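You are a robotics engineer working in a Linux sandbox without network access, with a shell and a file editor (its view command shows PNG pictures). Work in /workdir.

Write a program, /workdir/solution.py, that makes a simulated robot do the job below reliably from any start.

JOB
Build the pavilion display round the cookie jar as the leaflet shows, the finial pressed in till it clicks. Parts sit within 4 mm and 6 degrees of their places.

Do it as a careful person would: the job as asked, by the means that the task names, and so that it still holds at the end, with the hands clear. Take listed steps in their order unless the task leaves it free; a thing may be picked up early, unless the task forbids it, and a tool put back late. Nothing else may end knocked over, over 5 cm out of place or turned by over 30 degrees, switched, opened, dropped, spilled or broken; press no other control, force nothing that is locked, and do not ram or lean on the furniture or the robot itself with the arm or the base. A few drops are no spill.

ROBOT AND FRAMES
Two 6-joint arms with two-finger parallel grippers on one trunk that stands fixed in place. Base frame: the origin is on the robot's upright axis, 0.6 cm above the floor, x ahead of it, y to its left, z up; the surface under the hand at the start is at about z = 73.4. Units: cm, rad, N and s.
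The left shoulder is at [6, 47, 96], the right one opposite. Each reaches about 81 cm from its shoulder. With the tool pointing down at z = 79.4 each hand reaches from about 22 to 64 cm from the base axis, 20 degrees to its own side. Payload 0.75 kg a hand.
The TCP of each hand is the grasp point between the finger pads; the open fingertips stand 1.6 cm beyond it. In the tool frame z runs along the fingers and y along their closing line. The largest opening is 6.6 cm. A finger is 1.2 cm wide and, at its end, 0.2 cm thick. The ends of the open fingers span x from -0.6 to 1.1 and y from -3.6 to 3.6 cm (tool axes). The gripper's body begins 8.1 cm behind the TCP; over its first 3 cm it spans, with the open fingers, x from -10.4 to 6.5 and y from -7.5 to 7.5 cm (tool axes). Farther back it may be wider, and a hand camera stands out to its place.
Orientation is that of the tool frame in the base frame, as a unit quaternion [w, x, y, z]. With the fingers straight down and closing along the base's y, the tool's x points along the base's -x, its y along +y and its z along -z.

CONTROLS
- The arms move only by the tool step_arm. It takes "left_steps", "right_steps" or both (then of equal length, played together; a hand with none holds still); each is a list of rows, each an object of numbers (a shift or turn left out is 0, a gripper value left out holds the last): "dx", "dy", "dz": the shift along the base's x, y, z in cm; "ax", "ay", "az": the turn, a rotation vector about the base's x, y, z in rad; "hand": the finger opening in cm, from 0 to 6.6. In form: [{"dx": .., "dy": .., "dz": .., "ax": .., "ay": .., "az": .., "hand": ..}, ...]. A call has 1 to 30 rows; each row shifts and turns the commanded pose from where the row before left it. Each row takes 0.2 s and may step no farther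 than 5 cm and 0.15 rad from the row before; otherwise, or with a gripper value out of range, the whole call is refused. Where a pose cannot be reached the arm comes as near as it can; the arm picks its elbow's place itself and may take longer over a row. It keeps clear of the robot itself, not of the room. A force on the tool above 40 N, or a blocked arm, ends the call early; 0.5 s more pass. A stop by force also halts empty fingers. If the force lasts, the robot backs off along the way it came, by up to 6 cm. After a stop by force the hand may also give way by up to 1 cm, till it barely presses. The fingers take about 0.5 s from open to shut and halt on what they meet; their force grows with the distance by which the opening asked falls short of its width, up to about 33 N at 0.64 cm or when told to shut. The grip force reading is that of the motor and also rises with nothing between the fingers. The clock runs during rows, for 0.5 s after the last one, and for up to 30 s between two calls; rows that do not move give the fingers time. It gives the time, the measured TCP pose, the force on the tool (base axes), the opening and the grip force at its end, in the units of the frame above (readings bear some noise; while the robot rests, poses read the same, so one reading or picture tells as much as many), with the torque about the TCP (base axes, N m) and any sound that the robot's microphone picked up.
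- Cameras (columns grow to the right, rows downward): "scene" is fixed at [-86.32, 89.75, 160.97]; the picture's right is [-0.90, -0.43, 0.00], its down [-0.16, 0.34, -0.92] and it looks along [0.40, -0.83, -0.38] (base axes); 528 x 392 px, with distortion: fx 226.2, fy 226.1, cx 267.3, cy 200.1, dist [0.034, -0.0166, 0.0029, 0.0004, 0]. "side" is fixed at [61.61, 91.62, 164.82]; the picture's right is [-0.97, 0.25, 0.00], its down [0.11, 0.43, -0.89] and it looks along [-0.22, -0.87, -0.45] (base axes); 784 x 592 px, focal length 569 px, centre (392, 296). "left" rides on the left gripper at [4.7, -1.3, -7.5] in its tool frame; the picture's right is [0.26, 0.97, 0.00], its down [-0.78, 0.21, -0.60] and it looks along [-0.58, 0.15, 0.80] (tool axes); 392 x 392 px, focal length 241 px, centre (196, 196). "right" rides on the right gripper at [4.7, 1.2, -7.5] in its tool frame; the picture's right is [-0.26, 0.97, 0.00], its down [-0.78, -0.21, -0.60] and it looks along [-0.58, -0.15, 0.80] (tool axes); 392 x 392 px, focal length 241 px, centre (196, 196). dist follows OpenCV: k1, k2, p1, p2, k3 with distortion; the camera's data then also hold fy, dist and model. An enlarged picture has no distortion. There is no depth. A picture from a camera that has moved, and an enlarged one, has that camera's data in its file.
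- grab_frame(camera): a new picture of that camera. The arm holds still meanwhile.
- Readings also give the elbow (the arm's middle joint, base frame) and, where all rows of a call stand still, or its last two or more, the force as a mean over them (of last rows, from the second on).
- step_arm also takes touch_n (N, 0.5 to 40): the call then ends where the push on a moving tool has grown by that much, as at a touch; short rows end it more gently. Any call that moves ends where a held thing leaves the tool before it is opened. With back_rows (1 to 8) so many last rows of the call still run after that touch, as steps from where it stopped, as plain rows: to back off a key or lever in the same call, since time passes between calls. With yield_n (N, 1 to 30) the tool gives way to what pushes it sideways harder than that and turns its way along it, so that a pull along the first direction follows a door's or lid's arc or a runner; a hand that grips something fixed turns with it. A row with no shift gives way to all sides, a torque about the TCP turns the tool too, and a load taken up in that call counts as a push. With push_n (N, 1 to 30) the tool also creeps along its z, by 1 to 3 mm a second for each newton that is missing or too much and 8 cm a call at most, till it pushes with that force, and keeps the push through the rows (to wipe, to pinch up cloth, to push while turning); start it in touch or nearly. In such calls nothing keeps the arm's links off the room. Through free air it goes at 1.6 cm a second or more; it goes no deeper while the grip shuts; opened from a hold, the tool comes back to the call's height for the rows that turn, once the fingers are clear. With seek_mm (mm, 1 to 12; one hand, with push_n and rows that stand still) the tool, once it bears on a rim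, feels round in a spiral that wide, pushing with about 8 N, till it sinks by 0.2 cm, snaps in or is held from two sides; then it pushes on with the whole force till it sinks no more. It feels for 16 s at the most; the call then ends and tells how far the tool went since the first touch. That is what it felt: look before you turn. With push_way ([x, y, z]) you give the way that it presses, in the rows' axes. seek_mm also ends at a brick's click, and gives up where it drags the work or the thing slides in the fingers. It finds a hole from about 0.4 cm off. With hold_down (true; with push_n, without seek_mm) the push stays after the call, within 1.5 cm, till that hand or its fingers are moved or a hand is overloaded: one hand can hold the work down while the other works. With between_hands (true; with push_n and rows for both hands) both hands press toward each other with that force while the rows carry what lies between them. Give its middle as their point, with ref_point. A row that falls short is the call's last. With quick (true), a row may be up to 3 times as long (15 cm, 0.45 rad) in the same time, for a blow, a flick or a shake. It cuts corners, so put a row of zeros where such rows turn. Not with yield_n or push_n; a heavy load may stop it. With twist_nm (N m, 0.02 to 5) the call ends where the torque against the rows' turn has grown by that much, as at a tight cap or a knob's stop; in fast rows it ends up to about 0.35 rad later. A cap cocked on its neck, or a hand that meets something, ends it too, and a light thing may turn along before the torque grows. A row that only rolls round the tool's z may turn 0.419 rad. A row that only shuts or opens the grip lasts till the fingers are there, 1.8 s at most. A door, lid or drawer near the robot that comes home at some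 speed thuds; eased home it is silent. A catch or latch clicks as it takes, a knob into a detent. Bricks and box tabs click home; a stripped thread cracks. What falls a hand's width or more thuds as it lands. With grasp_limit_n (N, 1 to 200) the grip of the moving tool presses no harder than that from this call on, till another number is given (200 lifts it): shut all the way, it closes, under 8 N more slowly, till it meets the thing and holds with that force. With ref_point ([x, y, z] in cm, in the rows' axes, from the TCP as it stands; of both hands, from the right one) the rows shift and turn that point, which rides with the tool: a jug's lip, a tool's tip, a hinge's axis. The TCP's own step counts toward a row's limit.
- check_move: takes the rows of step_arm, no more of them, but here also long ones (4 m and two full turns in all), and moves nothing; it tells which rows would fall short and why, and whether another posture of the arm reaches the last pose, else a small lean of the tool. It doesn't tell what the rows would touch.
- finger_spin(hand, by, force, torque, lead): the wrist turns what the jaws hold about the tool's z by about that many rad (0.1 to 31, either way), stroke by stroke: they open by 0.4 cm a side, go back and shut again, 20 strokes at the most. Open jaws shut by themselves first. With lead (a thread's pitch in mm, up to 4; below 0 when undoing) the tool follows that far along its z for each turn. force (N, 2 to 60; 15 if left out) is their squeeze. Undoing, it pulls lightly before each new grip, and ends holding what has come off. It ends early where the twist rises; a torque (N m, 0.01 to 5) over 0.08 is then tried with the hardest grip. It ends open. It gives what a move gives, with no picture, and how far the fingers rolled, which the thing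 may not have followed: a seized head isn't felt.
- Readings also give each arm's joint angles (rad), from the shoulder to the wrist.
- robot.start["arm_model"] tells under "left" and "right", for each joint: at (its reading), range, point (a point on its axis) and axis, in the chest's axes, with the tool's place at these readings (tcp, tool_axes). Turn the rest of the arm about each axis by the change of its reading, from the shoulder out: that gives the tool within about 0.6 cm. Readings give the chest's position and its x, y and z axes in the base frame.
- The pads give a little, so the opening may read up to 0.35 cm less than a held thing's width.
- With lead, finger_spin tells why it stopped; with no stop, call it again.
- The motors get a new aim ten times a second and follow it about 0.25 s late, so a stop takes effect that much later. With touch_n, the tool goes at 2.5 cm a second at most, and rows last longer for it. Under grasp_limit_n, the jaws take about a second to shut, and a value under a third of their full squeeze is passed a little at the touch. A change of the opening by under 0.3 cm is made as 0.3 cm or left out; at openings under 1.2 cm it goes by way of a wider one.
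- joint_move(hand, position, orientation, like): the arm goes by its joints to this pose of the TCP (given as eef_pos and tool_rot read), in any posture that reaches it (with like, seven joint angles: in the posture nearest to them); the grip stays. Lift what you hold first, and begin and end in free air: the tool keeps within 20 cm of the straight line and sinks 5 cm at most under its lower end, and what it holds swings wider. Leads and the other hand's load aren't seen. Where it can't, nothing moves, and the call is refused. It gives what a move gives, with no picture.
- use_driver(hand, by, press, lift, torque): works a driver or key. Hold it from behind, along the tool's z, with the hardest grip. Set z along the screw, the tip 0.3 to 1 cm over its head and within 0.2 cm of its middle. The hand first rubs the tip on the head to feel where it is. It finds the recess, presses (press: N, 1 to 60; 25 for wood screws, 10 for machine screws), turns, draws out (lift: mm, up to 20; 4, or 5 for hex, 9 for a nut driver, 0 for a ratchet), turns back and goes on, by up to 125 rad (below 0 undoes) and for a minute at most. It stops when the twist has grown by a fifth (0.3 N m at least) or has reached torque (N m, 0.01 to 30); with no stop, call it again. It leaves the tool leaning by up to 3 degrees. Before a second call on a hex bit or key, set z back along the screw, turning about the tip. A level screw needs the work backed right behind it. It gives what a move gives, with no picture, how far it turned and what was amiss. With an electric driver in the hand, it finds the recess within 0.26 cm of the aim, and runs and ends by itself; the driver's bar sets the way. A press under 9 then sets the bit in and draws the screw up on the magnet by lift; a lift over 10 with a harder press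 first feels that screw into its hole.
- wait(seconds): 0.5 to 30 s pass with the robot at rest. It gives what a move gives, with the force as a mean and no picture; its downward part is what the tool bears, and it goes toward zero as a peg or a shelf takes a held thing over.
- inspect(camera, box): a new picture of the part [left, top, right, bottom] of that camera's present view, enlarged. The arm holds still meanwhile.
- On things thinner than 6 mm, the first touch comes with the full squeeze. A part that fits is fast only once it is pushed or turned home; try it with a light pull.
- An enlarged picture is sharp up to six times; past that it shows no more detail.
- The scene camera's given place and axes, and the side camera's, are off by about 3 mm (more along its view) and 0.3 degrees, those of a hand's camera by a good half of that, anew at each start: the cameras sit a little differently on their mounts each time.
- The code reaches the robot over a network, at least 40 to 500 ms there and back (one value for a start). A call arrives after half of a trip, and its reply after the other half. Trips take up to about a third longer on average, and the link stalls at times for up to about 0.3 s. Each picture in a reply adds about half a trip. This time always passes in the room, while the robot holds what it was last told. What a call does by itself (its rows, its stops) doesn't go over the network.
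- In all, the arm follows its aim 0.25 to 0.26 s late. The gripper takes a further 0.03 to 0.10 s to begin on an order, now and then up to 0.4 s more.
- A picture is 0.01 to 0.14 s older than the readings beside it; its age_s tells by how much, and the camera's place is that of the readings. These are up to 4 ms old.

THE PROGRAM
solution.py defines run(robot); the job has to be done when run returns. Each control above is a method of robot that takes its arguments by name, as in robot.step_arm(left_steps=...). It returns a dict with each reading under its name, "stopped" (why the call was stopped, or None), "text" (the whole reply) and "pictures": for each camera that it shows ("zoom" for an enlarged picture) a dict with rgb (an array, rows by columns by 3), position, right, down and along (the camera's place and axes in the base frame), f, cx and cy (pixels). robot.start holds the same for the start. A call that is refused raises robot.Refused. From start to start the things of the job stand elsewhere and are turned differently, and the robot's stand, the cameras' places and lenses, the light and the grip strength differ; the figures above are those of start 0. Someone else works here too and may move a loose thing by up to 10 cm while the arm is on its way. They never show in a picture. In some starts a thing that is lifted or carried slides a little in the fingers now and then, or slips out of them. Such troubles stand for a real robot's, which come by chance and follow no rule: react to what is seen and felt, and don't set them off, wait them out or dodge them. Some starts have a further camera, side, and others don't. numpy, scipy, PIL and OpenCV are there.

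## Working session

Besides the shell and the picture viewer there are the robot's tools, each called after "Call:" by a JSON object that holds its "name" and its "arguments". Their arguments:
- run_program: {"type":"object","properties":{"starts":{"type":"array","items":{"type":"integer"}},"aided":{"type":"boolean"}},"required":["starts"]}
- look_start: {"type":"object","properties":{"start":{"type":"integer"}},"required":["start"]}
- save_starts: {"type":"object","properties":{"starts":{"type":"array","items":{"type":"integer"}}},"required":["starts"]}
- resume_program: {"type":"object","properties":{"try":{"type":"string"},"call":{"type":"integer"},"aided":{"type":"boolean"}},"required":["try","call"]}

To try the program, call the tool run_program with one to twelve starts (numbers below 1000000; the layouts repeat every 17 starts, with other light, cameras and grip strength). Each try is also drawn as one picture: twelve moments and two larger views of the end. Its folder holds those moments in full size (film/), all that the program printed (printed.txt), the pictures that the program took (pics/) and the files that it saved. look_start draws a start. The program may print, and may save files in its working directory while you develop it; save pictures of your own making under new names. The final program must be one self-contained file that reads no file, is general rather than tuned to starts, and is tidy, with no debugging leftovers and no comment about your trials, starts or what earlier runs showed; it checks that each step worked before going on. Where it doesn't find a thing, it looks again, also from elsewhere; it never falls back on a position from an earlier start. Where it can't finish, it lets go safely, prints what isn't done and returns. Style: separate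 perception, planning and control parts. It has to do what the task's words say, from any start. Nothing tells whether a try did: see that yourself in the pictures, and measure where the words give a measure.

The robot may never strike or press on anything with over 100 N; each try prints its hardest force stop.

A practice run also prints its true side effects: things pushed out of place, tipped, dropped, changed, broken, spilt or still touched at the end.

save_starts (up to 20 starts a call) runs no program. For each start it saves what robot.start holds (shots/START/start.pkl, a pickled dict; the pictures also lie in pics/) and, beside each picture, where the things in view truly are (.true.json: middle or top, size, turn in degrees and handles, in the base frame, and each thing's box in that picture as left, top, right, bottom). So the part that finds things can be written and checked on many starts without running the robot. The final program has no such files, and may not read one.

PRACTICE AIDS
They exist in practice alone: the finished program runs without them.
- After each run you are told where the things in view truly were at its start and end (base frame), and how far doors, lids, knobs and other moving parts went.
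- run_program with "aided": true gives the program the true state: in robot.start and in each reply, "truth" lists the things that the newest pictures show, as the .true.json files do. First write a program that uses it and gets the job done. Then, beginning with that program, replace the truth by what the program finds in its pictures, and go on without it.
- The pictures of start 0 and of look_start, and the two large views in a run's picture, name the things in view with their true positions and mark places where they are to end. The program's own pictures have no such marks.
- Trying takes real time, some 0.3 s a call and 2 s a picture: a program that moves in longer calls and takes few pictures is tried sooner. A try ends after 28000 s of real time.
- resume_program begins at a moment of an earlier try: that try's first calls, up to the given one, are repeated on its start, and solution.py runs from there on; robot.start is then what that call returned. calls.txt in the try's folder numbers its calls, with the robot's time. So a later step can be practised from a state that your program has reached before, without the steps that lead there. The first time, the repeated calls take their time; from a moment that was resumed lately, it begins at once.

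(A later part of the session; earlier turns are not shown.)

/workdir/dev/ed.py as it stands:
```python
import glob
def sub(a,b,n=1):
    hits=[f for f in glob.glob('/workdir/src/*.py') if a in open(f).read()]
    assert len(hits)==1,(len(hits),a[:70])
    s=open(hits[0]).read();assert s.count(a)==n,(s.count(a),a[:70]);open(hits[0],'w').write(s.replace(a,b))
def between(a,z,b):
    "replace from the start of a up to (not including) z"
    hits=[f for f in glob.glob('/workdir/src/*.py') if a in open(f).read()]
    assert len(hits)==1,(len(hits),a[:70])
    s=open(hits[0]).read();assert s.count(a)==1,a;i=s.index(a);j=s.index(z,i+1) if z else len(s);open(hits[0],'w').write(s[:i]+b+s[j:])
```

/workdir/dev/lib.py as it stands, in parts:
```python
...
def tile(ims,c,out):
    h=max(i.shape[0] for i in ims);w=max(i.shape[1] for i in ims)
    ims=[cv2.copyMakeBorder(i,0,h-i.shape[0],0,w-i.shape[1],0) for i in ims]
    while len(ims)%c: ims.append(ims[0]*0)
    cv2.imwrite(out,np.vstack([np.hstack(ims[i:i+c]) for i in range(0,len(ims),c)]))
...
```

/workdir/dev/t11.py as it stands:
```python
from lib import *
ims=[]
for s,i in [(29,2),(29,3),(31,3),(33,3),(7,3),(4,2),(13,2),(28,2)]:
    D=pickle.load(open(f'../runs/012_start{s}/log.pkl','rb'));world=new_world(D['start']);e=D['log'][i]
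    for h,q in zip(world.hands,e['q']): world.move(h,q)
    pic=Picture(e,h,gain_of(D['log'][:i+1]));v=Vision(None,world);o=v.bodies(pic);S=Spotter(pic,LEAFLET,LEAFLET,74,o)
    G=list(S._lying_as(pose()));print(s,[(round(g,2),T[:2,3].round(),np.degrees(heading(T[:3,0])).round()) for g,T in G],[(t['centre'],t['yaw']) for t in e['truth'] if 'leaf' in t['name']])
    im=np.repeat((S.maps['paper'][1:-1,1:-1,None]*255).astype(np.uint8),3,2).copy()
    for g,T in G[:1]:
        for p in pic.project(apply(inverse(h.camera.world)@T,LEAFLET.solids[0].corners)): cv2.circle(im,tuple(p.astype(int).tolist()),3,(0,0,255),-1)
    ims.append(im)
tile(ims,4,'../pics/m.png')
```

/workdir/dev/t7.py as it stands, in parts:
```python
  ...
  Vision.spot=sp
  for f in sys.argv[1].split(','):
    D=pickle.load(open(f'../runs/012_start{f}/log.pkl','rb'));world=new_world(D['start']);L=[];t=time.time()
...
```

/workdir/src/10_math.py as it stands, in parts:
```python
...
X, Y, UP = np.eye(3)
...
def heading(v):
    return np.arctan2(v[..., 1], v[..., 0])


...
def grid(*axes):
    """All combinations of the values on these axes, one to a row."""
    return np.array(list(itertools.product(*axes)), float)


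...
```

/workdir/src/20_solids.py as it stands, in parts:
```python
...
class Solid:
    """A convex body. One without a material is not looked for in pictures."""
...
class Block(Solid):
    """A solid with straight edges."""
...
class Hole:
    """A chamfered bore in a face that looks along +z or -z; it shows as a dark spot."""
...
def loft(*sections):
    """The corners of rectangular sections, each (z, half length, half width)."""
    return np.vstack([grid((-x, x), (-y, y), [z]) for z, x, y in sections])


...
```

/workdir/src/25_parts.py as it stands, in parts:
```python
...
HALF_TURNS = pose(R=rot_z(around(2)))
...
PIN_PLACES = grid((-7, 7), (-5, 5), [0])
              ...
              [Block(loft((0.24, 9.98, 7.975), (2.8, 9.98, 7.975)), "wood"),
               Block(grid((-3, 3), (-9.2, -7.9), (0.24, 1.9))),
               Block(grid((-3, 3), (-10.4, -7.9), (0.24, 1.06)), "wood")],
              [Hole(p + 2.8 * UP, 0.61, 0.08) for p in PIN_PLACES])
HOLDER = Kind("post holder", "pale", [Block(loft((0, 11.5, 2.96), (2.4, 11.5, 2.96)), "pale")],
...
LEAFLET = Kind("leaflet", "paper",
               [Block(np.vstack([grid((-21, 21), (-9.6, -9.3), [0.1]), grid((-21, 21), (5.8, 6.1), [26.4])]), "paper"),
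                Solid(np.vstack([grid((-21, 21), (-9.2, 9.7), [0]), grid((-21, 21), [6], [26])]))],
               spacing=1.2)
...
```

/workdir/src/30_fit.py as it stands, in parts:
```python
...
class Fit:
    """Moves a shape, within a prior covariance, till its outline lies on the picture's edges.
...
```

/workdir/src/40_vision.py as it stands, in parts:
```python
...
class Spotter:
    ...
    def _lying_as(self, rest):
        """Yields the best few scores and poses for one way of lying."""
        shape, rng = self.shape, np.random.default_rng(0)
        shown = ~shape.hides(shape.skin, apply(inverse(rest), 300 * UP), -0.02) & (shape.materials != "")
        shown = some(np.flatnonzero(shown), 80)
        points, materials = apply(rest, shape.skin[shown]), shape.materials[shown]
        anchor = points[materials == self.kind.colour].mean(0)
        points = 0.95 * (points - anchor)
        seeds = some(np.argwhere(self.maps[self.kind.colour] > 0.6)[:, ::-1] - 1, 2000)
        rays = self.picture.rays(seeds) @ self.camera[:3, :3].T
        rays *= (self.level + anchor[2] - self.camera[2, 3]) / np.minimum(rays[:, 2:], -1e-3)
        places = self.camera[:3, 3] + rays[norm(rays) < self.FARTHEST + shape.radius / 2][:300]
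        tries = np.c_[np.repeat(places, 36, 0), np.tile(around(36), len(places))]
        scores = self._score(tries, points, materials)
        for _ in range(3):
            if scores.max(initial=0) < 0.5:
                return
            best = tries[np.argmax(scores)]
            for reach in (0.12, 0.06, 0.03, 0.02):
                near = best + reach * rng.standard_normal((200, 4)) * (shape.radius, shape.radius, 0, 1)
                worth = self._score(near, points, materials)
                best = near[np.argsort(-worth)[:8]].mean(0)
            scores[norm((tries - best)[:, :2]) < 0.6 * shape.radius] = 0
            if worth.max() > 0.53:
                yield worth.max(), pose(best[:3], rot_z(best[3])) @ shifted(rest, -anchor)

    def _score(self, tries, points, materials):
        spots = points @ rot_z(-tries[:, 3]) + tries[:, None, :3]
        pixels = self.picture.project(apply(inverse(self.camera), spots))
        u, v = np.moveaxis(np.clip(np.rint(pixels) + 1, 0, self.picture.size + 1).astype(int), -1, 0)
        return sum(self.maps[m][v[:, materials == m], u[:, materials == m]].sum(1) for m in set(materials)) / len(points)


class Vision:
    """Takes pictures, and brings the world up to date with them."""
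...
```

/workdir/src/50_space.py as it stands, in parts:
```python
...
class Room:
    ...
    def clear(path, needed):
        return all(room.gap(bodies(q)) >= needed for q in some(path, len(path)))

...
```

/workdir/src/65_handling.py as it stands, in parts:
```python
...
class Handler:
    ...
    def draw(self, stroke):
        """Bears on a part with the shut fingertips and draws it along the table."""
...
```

View /workdir/pics/m.png

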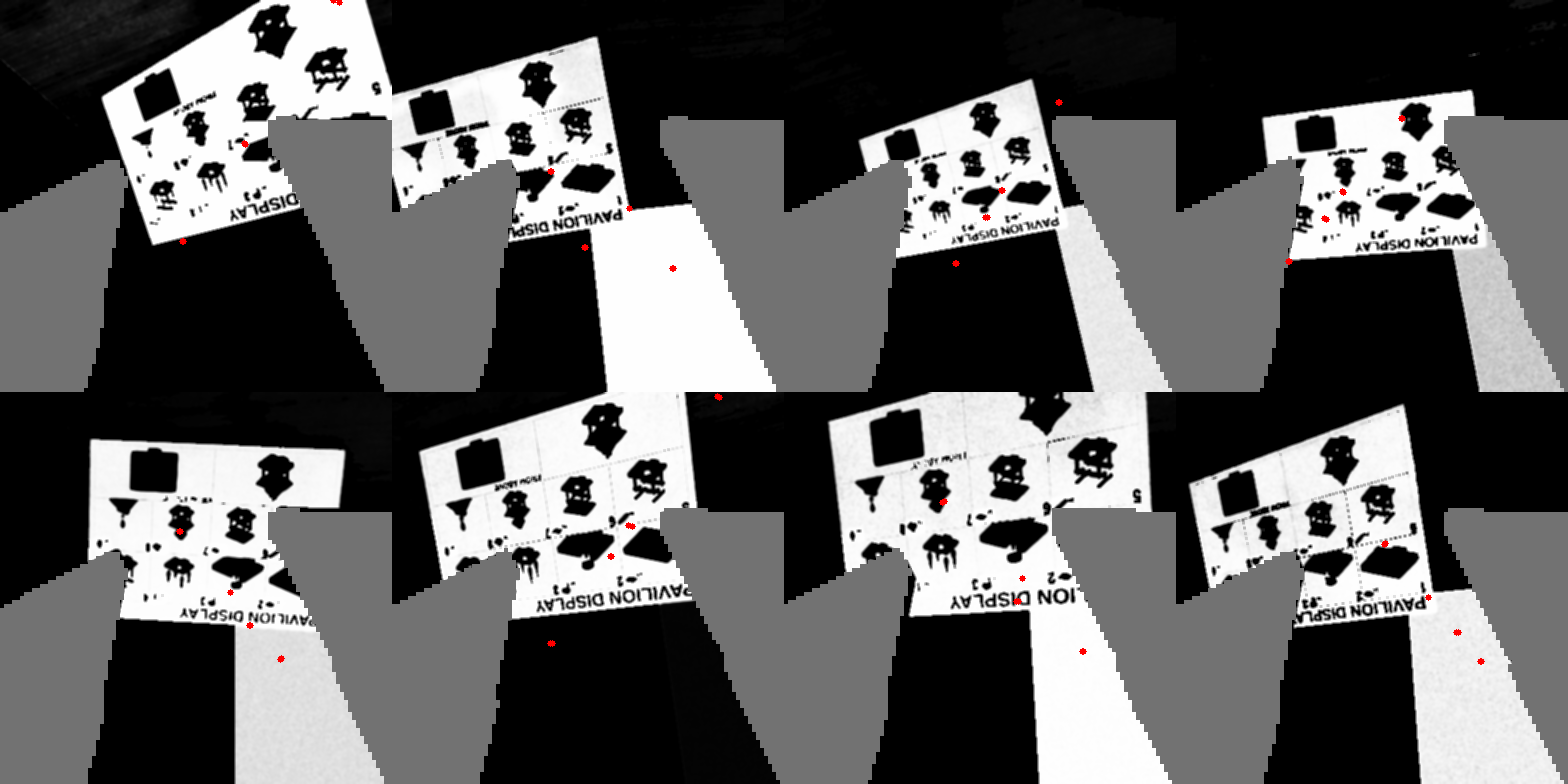

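```bash
cd /workdir/dev && python - <<'EOF'
from ed import *
sub('''        scores = self._score(tries, points, materials)
        for _''','''        if self.kind is LEAFLET:
            tries = tries[np.sin(heading(tries - self.camera[:, 3]) - tries[:, 3]) > 0.88]
        scores = self._score(tries, points, materials)
        for _''')
EOF
python t11.py | sed 's/np.float[0-9]*//g'; python t7.py 4,13,7,19,22 > o1.txt & python t7.py 28,29,31,33; wait; cat o1.txt
```

```text
29 [((0.89), array([ 78., -46.]), (-68.0)), ((0.68), array([ 93., -47.]), (-77.0)), ((0.7), array([ 75., -31.]), (-82.0))] [([79.1, -43.7, 86.9], -81.0)]
29 [((0.8), array([117.,  -8.]), (-69.0)), ((0.67), array([ 83., -48.]), (-106.0)), ((0.66), array([ 92., -40.]), (-120.0))] [([79.1, -43.7, 86.9], -81.0)]
31 [((0.81), array([ 90., -34.]), (-60.0)), ((0.74), array([101., -26.]), (-118.0)), ((0.69), array([ 87., -22.]), (-89.0))] []
33 [((0.85), array([ 93., -30.]), (-67.0)), ((0.82), array([108., -28.]), (-100.0)), ((0.77), array([110., -40.]), (-133.0))] [([86.2, -28.8, 87.9], -84.0)]
7 [((0.77), array([ 79., -26.]), (-101.0)), ((0.73), array([ 96., -28.]), (-101.0)), ((0.76), array([115.,  -2.]), (-37.0))] [([79.3, -27.8, 87.7], -90.0)]
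4 [((0.79), array([ 73., -56.]), (-84.0)), ((0.67), array([ 72., -36.]), (-84.0)), ((0.67), array([ 89., -62.]), (-135.0))] [([74.0, -55.8, 86.9], -94.0)]
13 [((0.78), array([ 74., -51.]), (-96.0)), ((0.74), array([ 91., -53.]), (-131.0)), ((0.77), array([ 74., -40.]), (-92.0))] [([70.5, -49.4, 87.9], -91.0)]
28 [((0.74), array([117., -35.]), (-52.0)), ((0.73), array([ 78., -64.]), (-91.0)), ((0.63), array([103., -50.]), (-124.0))] [([76.4, -62.8, 87.6], -87.0)]
28 9s |0 z PLINTH100 z COOKIE100 z LONG B98 z z |1 z LEAFLE100 z WIDE R99 z STEEP 100 |2 |3 |4 |5 z LONG B100 z SHORT 94 z FINIAL98 |6 z POST H84 |7 |8 |9 |10 |11
    plin 0.1/0; leaf 0.3/1; wide 0.2/1; stee 0.3/0; post 0.1/0; cook 0.0/0; long 0.1/0; long 0.1/0; shor 0.1/0; short beam LOST; fini 1.8/91 dz -0.30 [-0.5  0.5 -0.3  1.8  0.6  3.5] [-0.5  0.   0.5  1.  -0.1  0.3]
29 12s |0 z PLINTH86 z LEAFLE85 z WIDE R94 z STEEP 100 z z z FINIAL97 |1 |2 |3 |4 z |5 z z z z SHORT 99 |6 z COOKIE99 z LONG B100 |7 z SHORT 100 |8 z POST H87 z LONG B100 |9 |10 |11
    plin 0.4/0; leaf 0.6/0; wide 0.5/0; stee 0.7/0; post 0.5/1; cook 0.5/0; long 0.5/0; long 0.5/0; shor 0.5/0; shor 0.5/1; fini 0.5/0 dz 0.48 [ 1.2 -0.5 -0.3 -2.2  0.2  0.1] [-1.1 -1.   0.9  4.3 -2.   2.8]
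31 9s |0 z LEAFLE99 z WIDE R100 z STEEP 100 z COOKIE96 z LONG B100 z FINIAL90 |1 |2 |3 |4 |5 z PLINTH99 |6 |7 z SHORT 100 |8 z POST H85 z SHORT 99 |9 z LONG B99 |10 |11
    plin 1.0/0; leaflet ?; wide 1.3/0; stee 1.1/1; post 5.2/179; cook 1.0/0; long 0.8/1; long 0.9/0; shor 1.2/1; shor 0.9/1; fini 0.9/2 dz 0.59 [ 1.6 -0.9 -0.1 -2.   1.2  3.4] [-1.  -0.9  0.4  4.9 -2.4  0.8]
33 10s |0 z LEAFLE100 z WIDE R100 z STEEP 100 z z z |1 |2 |3 z COOKIE100 |4 |5 |6 z PLINTH99 z LONG B100 z SHORT 88 |7 z FINIAL80 |8 z SHORT 100 |9 z LONG B100 |10 |11
    plin 0.5/0; leaf 0.4/0; wide 0.6/0; stee 0.5/1; post holder LOST; cook 0.5/0; long 0.5/0; long 0.4/0; shor 0.4/0; shor 0.5/0; fini 0.4/0 dz 0.31 [ 0.6 -0.  -0.7 -1.2  2.3  2.2] [-1.1 -1.1  1.4  2.5  0.3  1. ]
4 9s |0 z PLINTH100 z LEAFLE100 z STEEP 100 z z COOKIE100 z FINIAL91 |1 z WIDE R100 |2 |3 |4 |5 z LONG B98 z SHORT 96 |6 z LONG B96 |7 z POST H91 z |8 z SHORT 95 |9 |10 |11
    plin 0.1/1; leaf 0.3/0; wide 0.0/0; stee 0.2/0; post 0.2/0; cook 0.2/0; long 0.1/0; long 0.1/0; shor 0.2/90; shor 0.2/0; fini 0.2/0 dz 0.11 [ 1.4 -0.1 -0.6 -3.6  0.7  0.9] [ 0.1 -0.6  0.7 -0.8 -0.5  4.2]
13 11s |0 z LEAFLE94 z z COOKIE99 z z z FINIAL99 |1 z WIDE R100 z STEEP 100 |2 |3 |4 |5 z LONG B86 z |6 z SHORT 100 |7 z PLINTH98 z POST H95 z LONG B100 |8 z SHORT 99 |9 |10 |11
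    plin 0.4/0; leaf 0.9/1; wide 0.5/0; stee 0.2/0; post 0.4/0; cook 0.5/0; long 0.5/0; long 0.5/1; shor 0.5/1; shor 0.5/1; fini 0.6/0 dz 0.12 [ 0.8 -0.2 -0.3 -3.1 -1.2 -0.3] [-0.4 -0.8  0.7 -0.6  0.5 -1.4]
7 10s |0 z STEEP 100 z COOKIE97 z z z |1 |2 z LEAFLE100 |3 |4 z WIDE R100 |5 z PLINTH87 |6 |7 z SHORT 100 |8 z POST H98 z z z SHORT 99 |9 z LONG B98 z LONG B99 z FINIAL80 |10 |11
    plin 0.7/180; leaf 1.1/1; wide 0.8/0; stee 0.6/0; post 0.5/1; cook 0.6/0; long 0.6/1; long 0.6/1; shor 0.8/1; shor 0.9/0; fini 1.3/90 dz -0.29 [-1.3  0.5 -0.2  1.6 -1.3  3.6] [ 0.8  0.   0.7 -3.8  0.6  1.3]
19 9s |0 z STEEP 100 z COOKIE88 z SHORT 99 z FINIAL85 |1 z WIDE R100 |2 LEAFLE76 |3 |4 |5 z PLINTH100 z LONG B98 |6 z |7 z SHORT 100 |8 z POST H87 z LONG B99 |9 |10 |11
    plin 0.9/0; leaf 1.0/0; wide 0.9/1; stee 0.8/1; post 0.8/1; cook 0.9/0; long 0.8/0; long 0.9/0; shor 0.7/1; shor 0.9/1; fini 0.8/1 dz -0.24 [-1.   0.5 -0.2  4.7  2.   0.3] [-0.9  0.1  0.4  4.6 -1.  -0. ]
22 8s |0 z PLINTH100 z z WIDE R99 z COOKIE97 z z z |1 z z z |2 z STEEP 100 |3 z LEAFLE95 z LONG B100 |4 z FINIAL98 |5 z z SHORT 99 |6 z POST H92 z LONG B100 |7 |8 z SHORT 100 |9 |10 |11
    plin 0.7/0; leaflet ?; wide 0.8/0; stee 0.8/0; post 0.4/0; cook 0.8/0; long 0.7/1; long 0.5/0; shor 0.6/0; shor 0.6/1; fini 0.6/0 dz -0.12 [ 0.4  0.1 -0.3  0.6  0.6  1.1] [ 0.6  0.6 -0.3 -0.8 -1.2 -2.3]
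```

```bash
cd /workdir/dev && python - <<'EOF'
from ed import *
sub('''               Block(grid((-3, 3), (-9.2, -7.9), (0.24, 1.9))),
               Block(grid((-3, 3), (-10.4, -7.9), (0.24, 1.06)), "wood")],
              [Hole(p + 2.8 * UP, 0.61, 0.08) for p in PIN_PLACES])''','''               Solid(loft((0, 3.1, 10.4), (1.1, 3.1, 10.4), (1.9, 3.1, 9.2)))],
              [Hole(p + 2.8 * UP, 0.61, 0.08) for p in PIN_PLACES], turns=HALF_TURNS)''')
s=open('t7.py').read()
s=s.replace("  for f in sys.argv[1]","""  Z=[];_b=Vision._best_fit;_i=Fit.__init__;A=[]
  def ini(s,*a): _i(s,*a);A.append(s)
  Fit.__init__=ini
  def bf(s,p,G,pic,o,su):
      A.clear();r=_b(s,p,G,pic,o,su)
      if pic.f>250 and any(k in p.kind.name for k in sys.argv[2:]) and (r or '-a' in sys.argv):
          for x in A: im=draw(pic,[x],.8);cv2.putText(im,f'{f} {i} {x.found:.0f}/{x.sought} {x is r}',(3,14),0,.5,(255,0,0));Z.append(im)
      return r
  Vision._best_fit=bf
  for f in sys.argv[1]""")+"  if Z: tile(Z[:24],6,'../pics/m2.png')\n"
open('t7.py','w').write(s)
EOF
python t7.py 7,28,4,33 finial > /dev/null; cp ../pics/m2.png ../pics/a1.png;  python t7.py 28,4 short -a >/dev/null
```

```text
(no output)
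```

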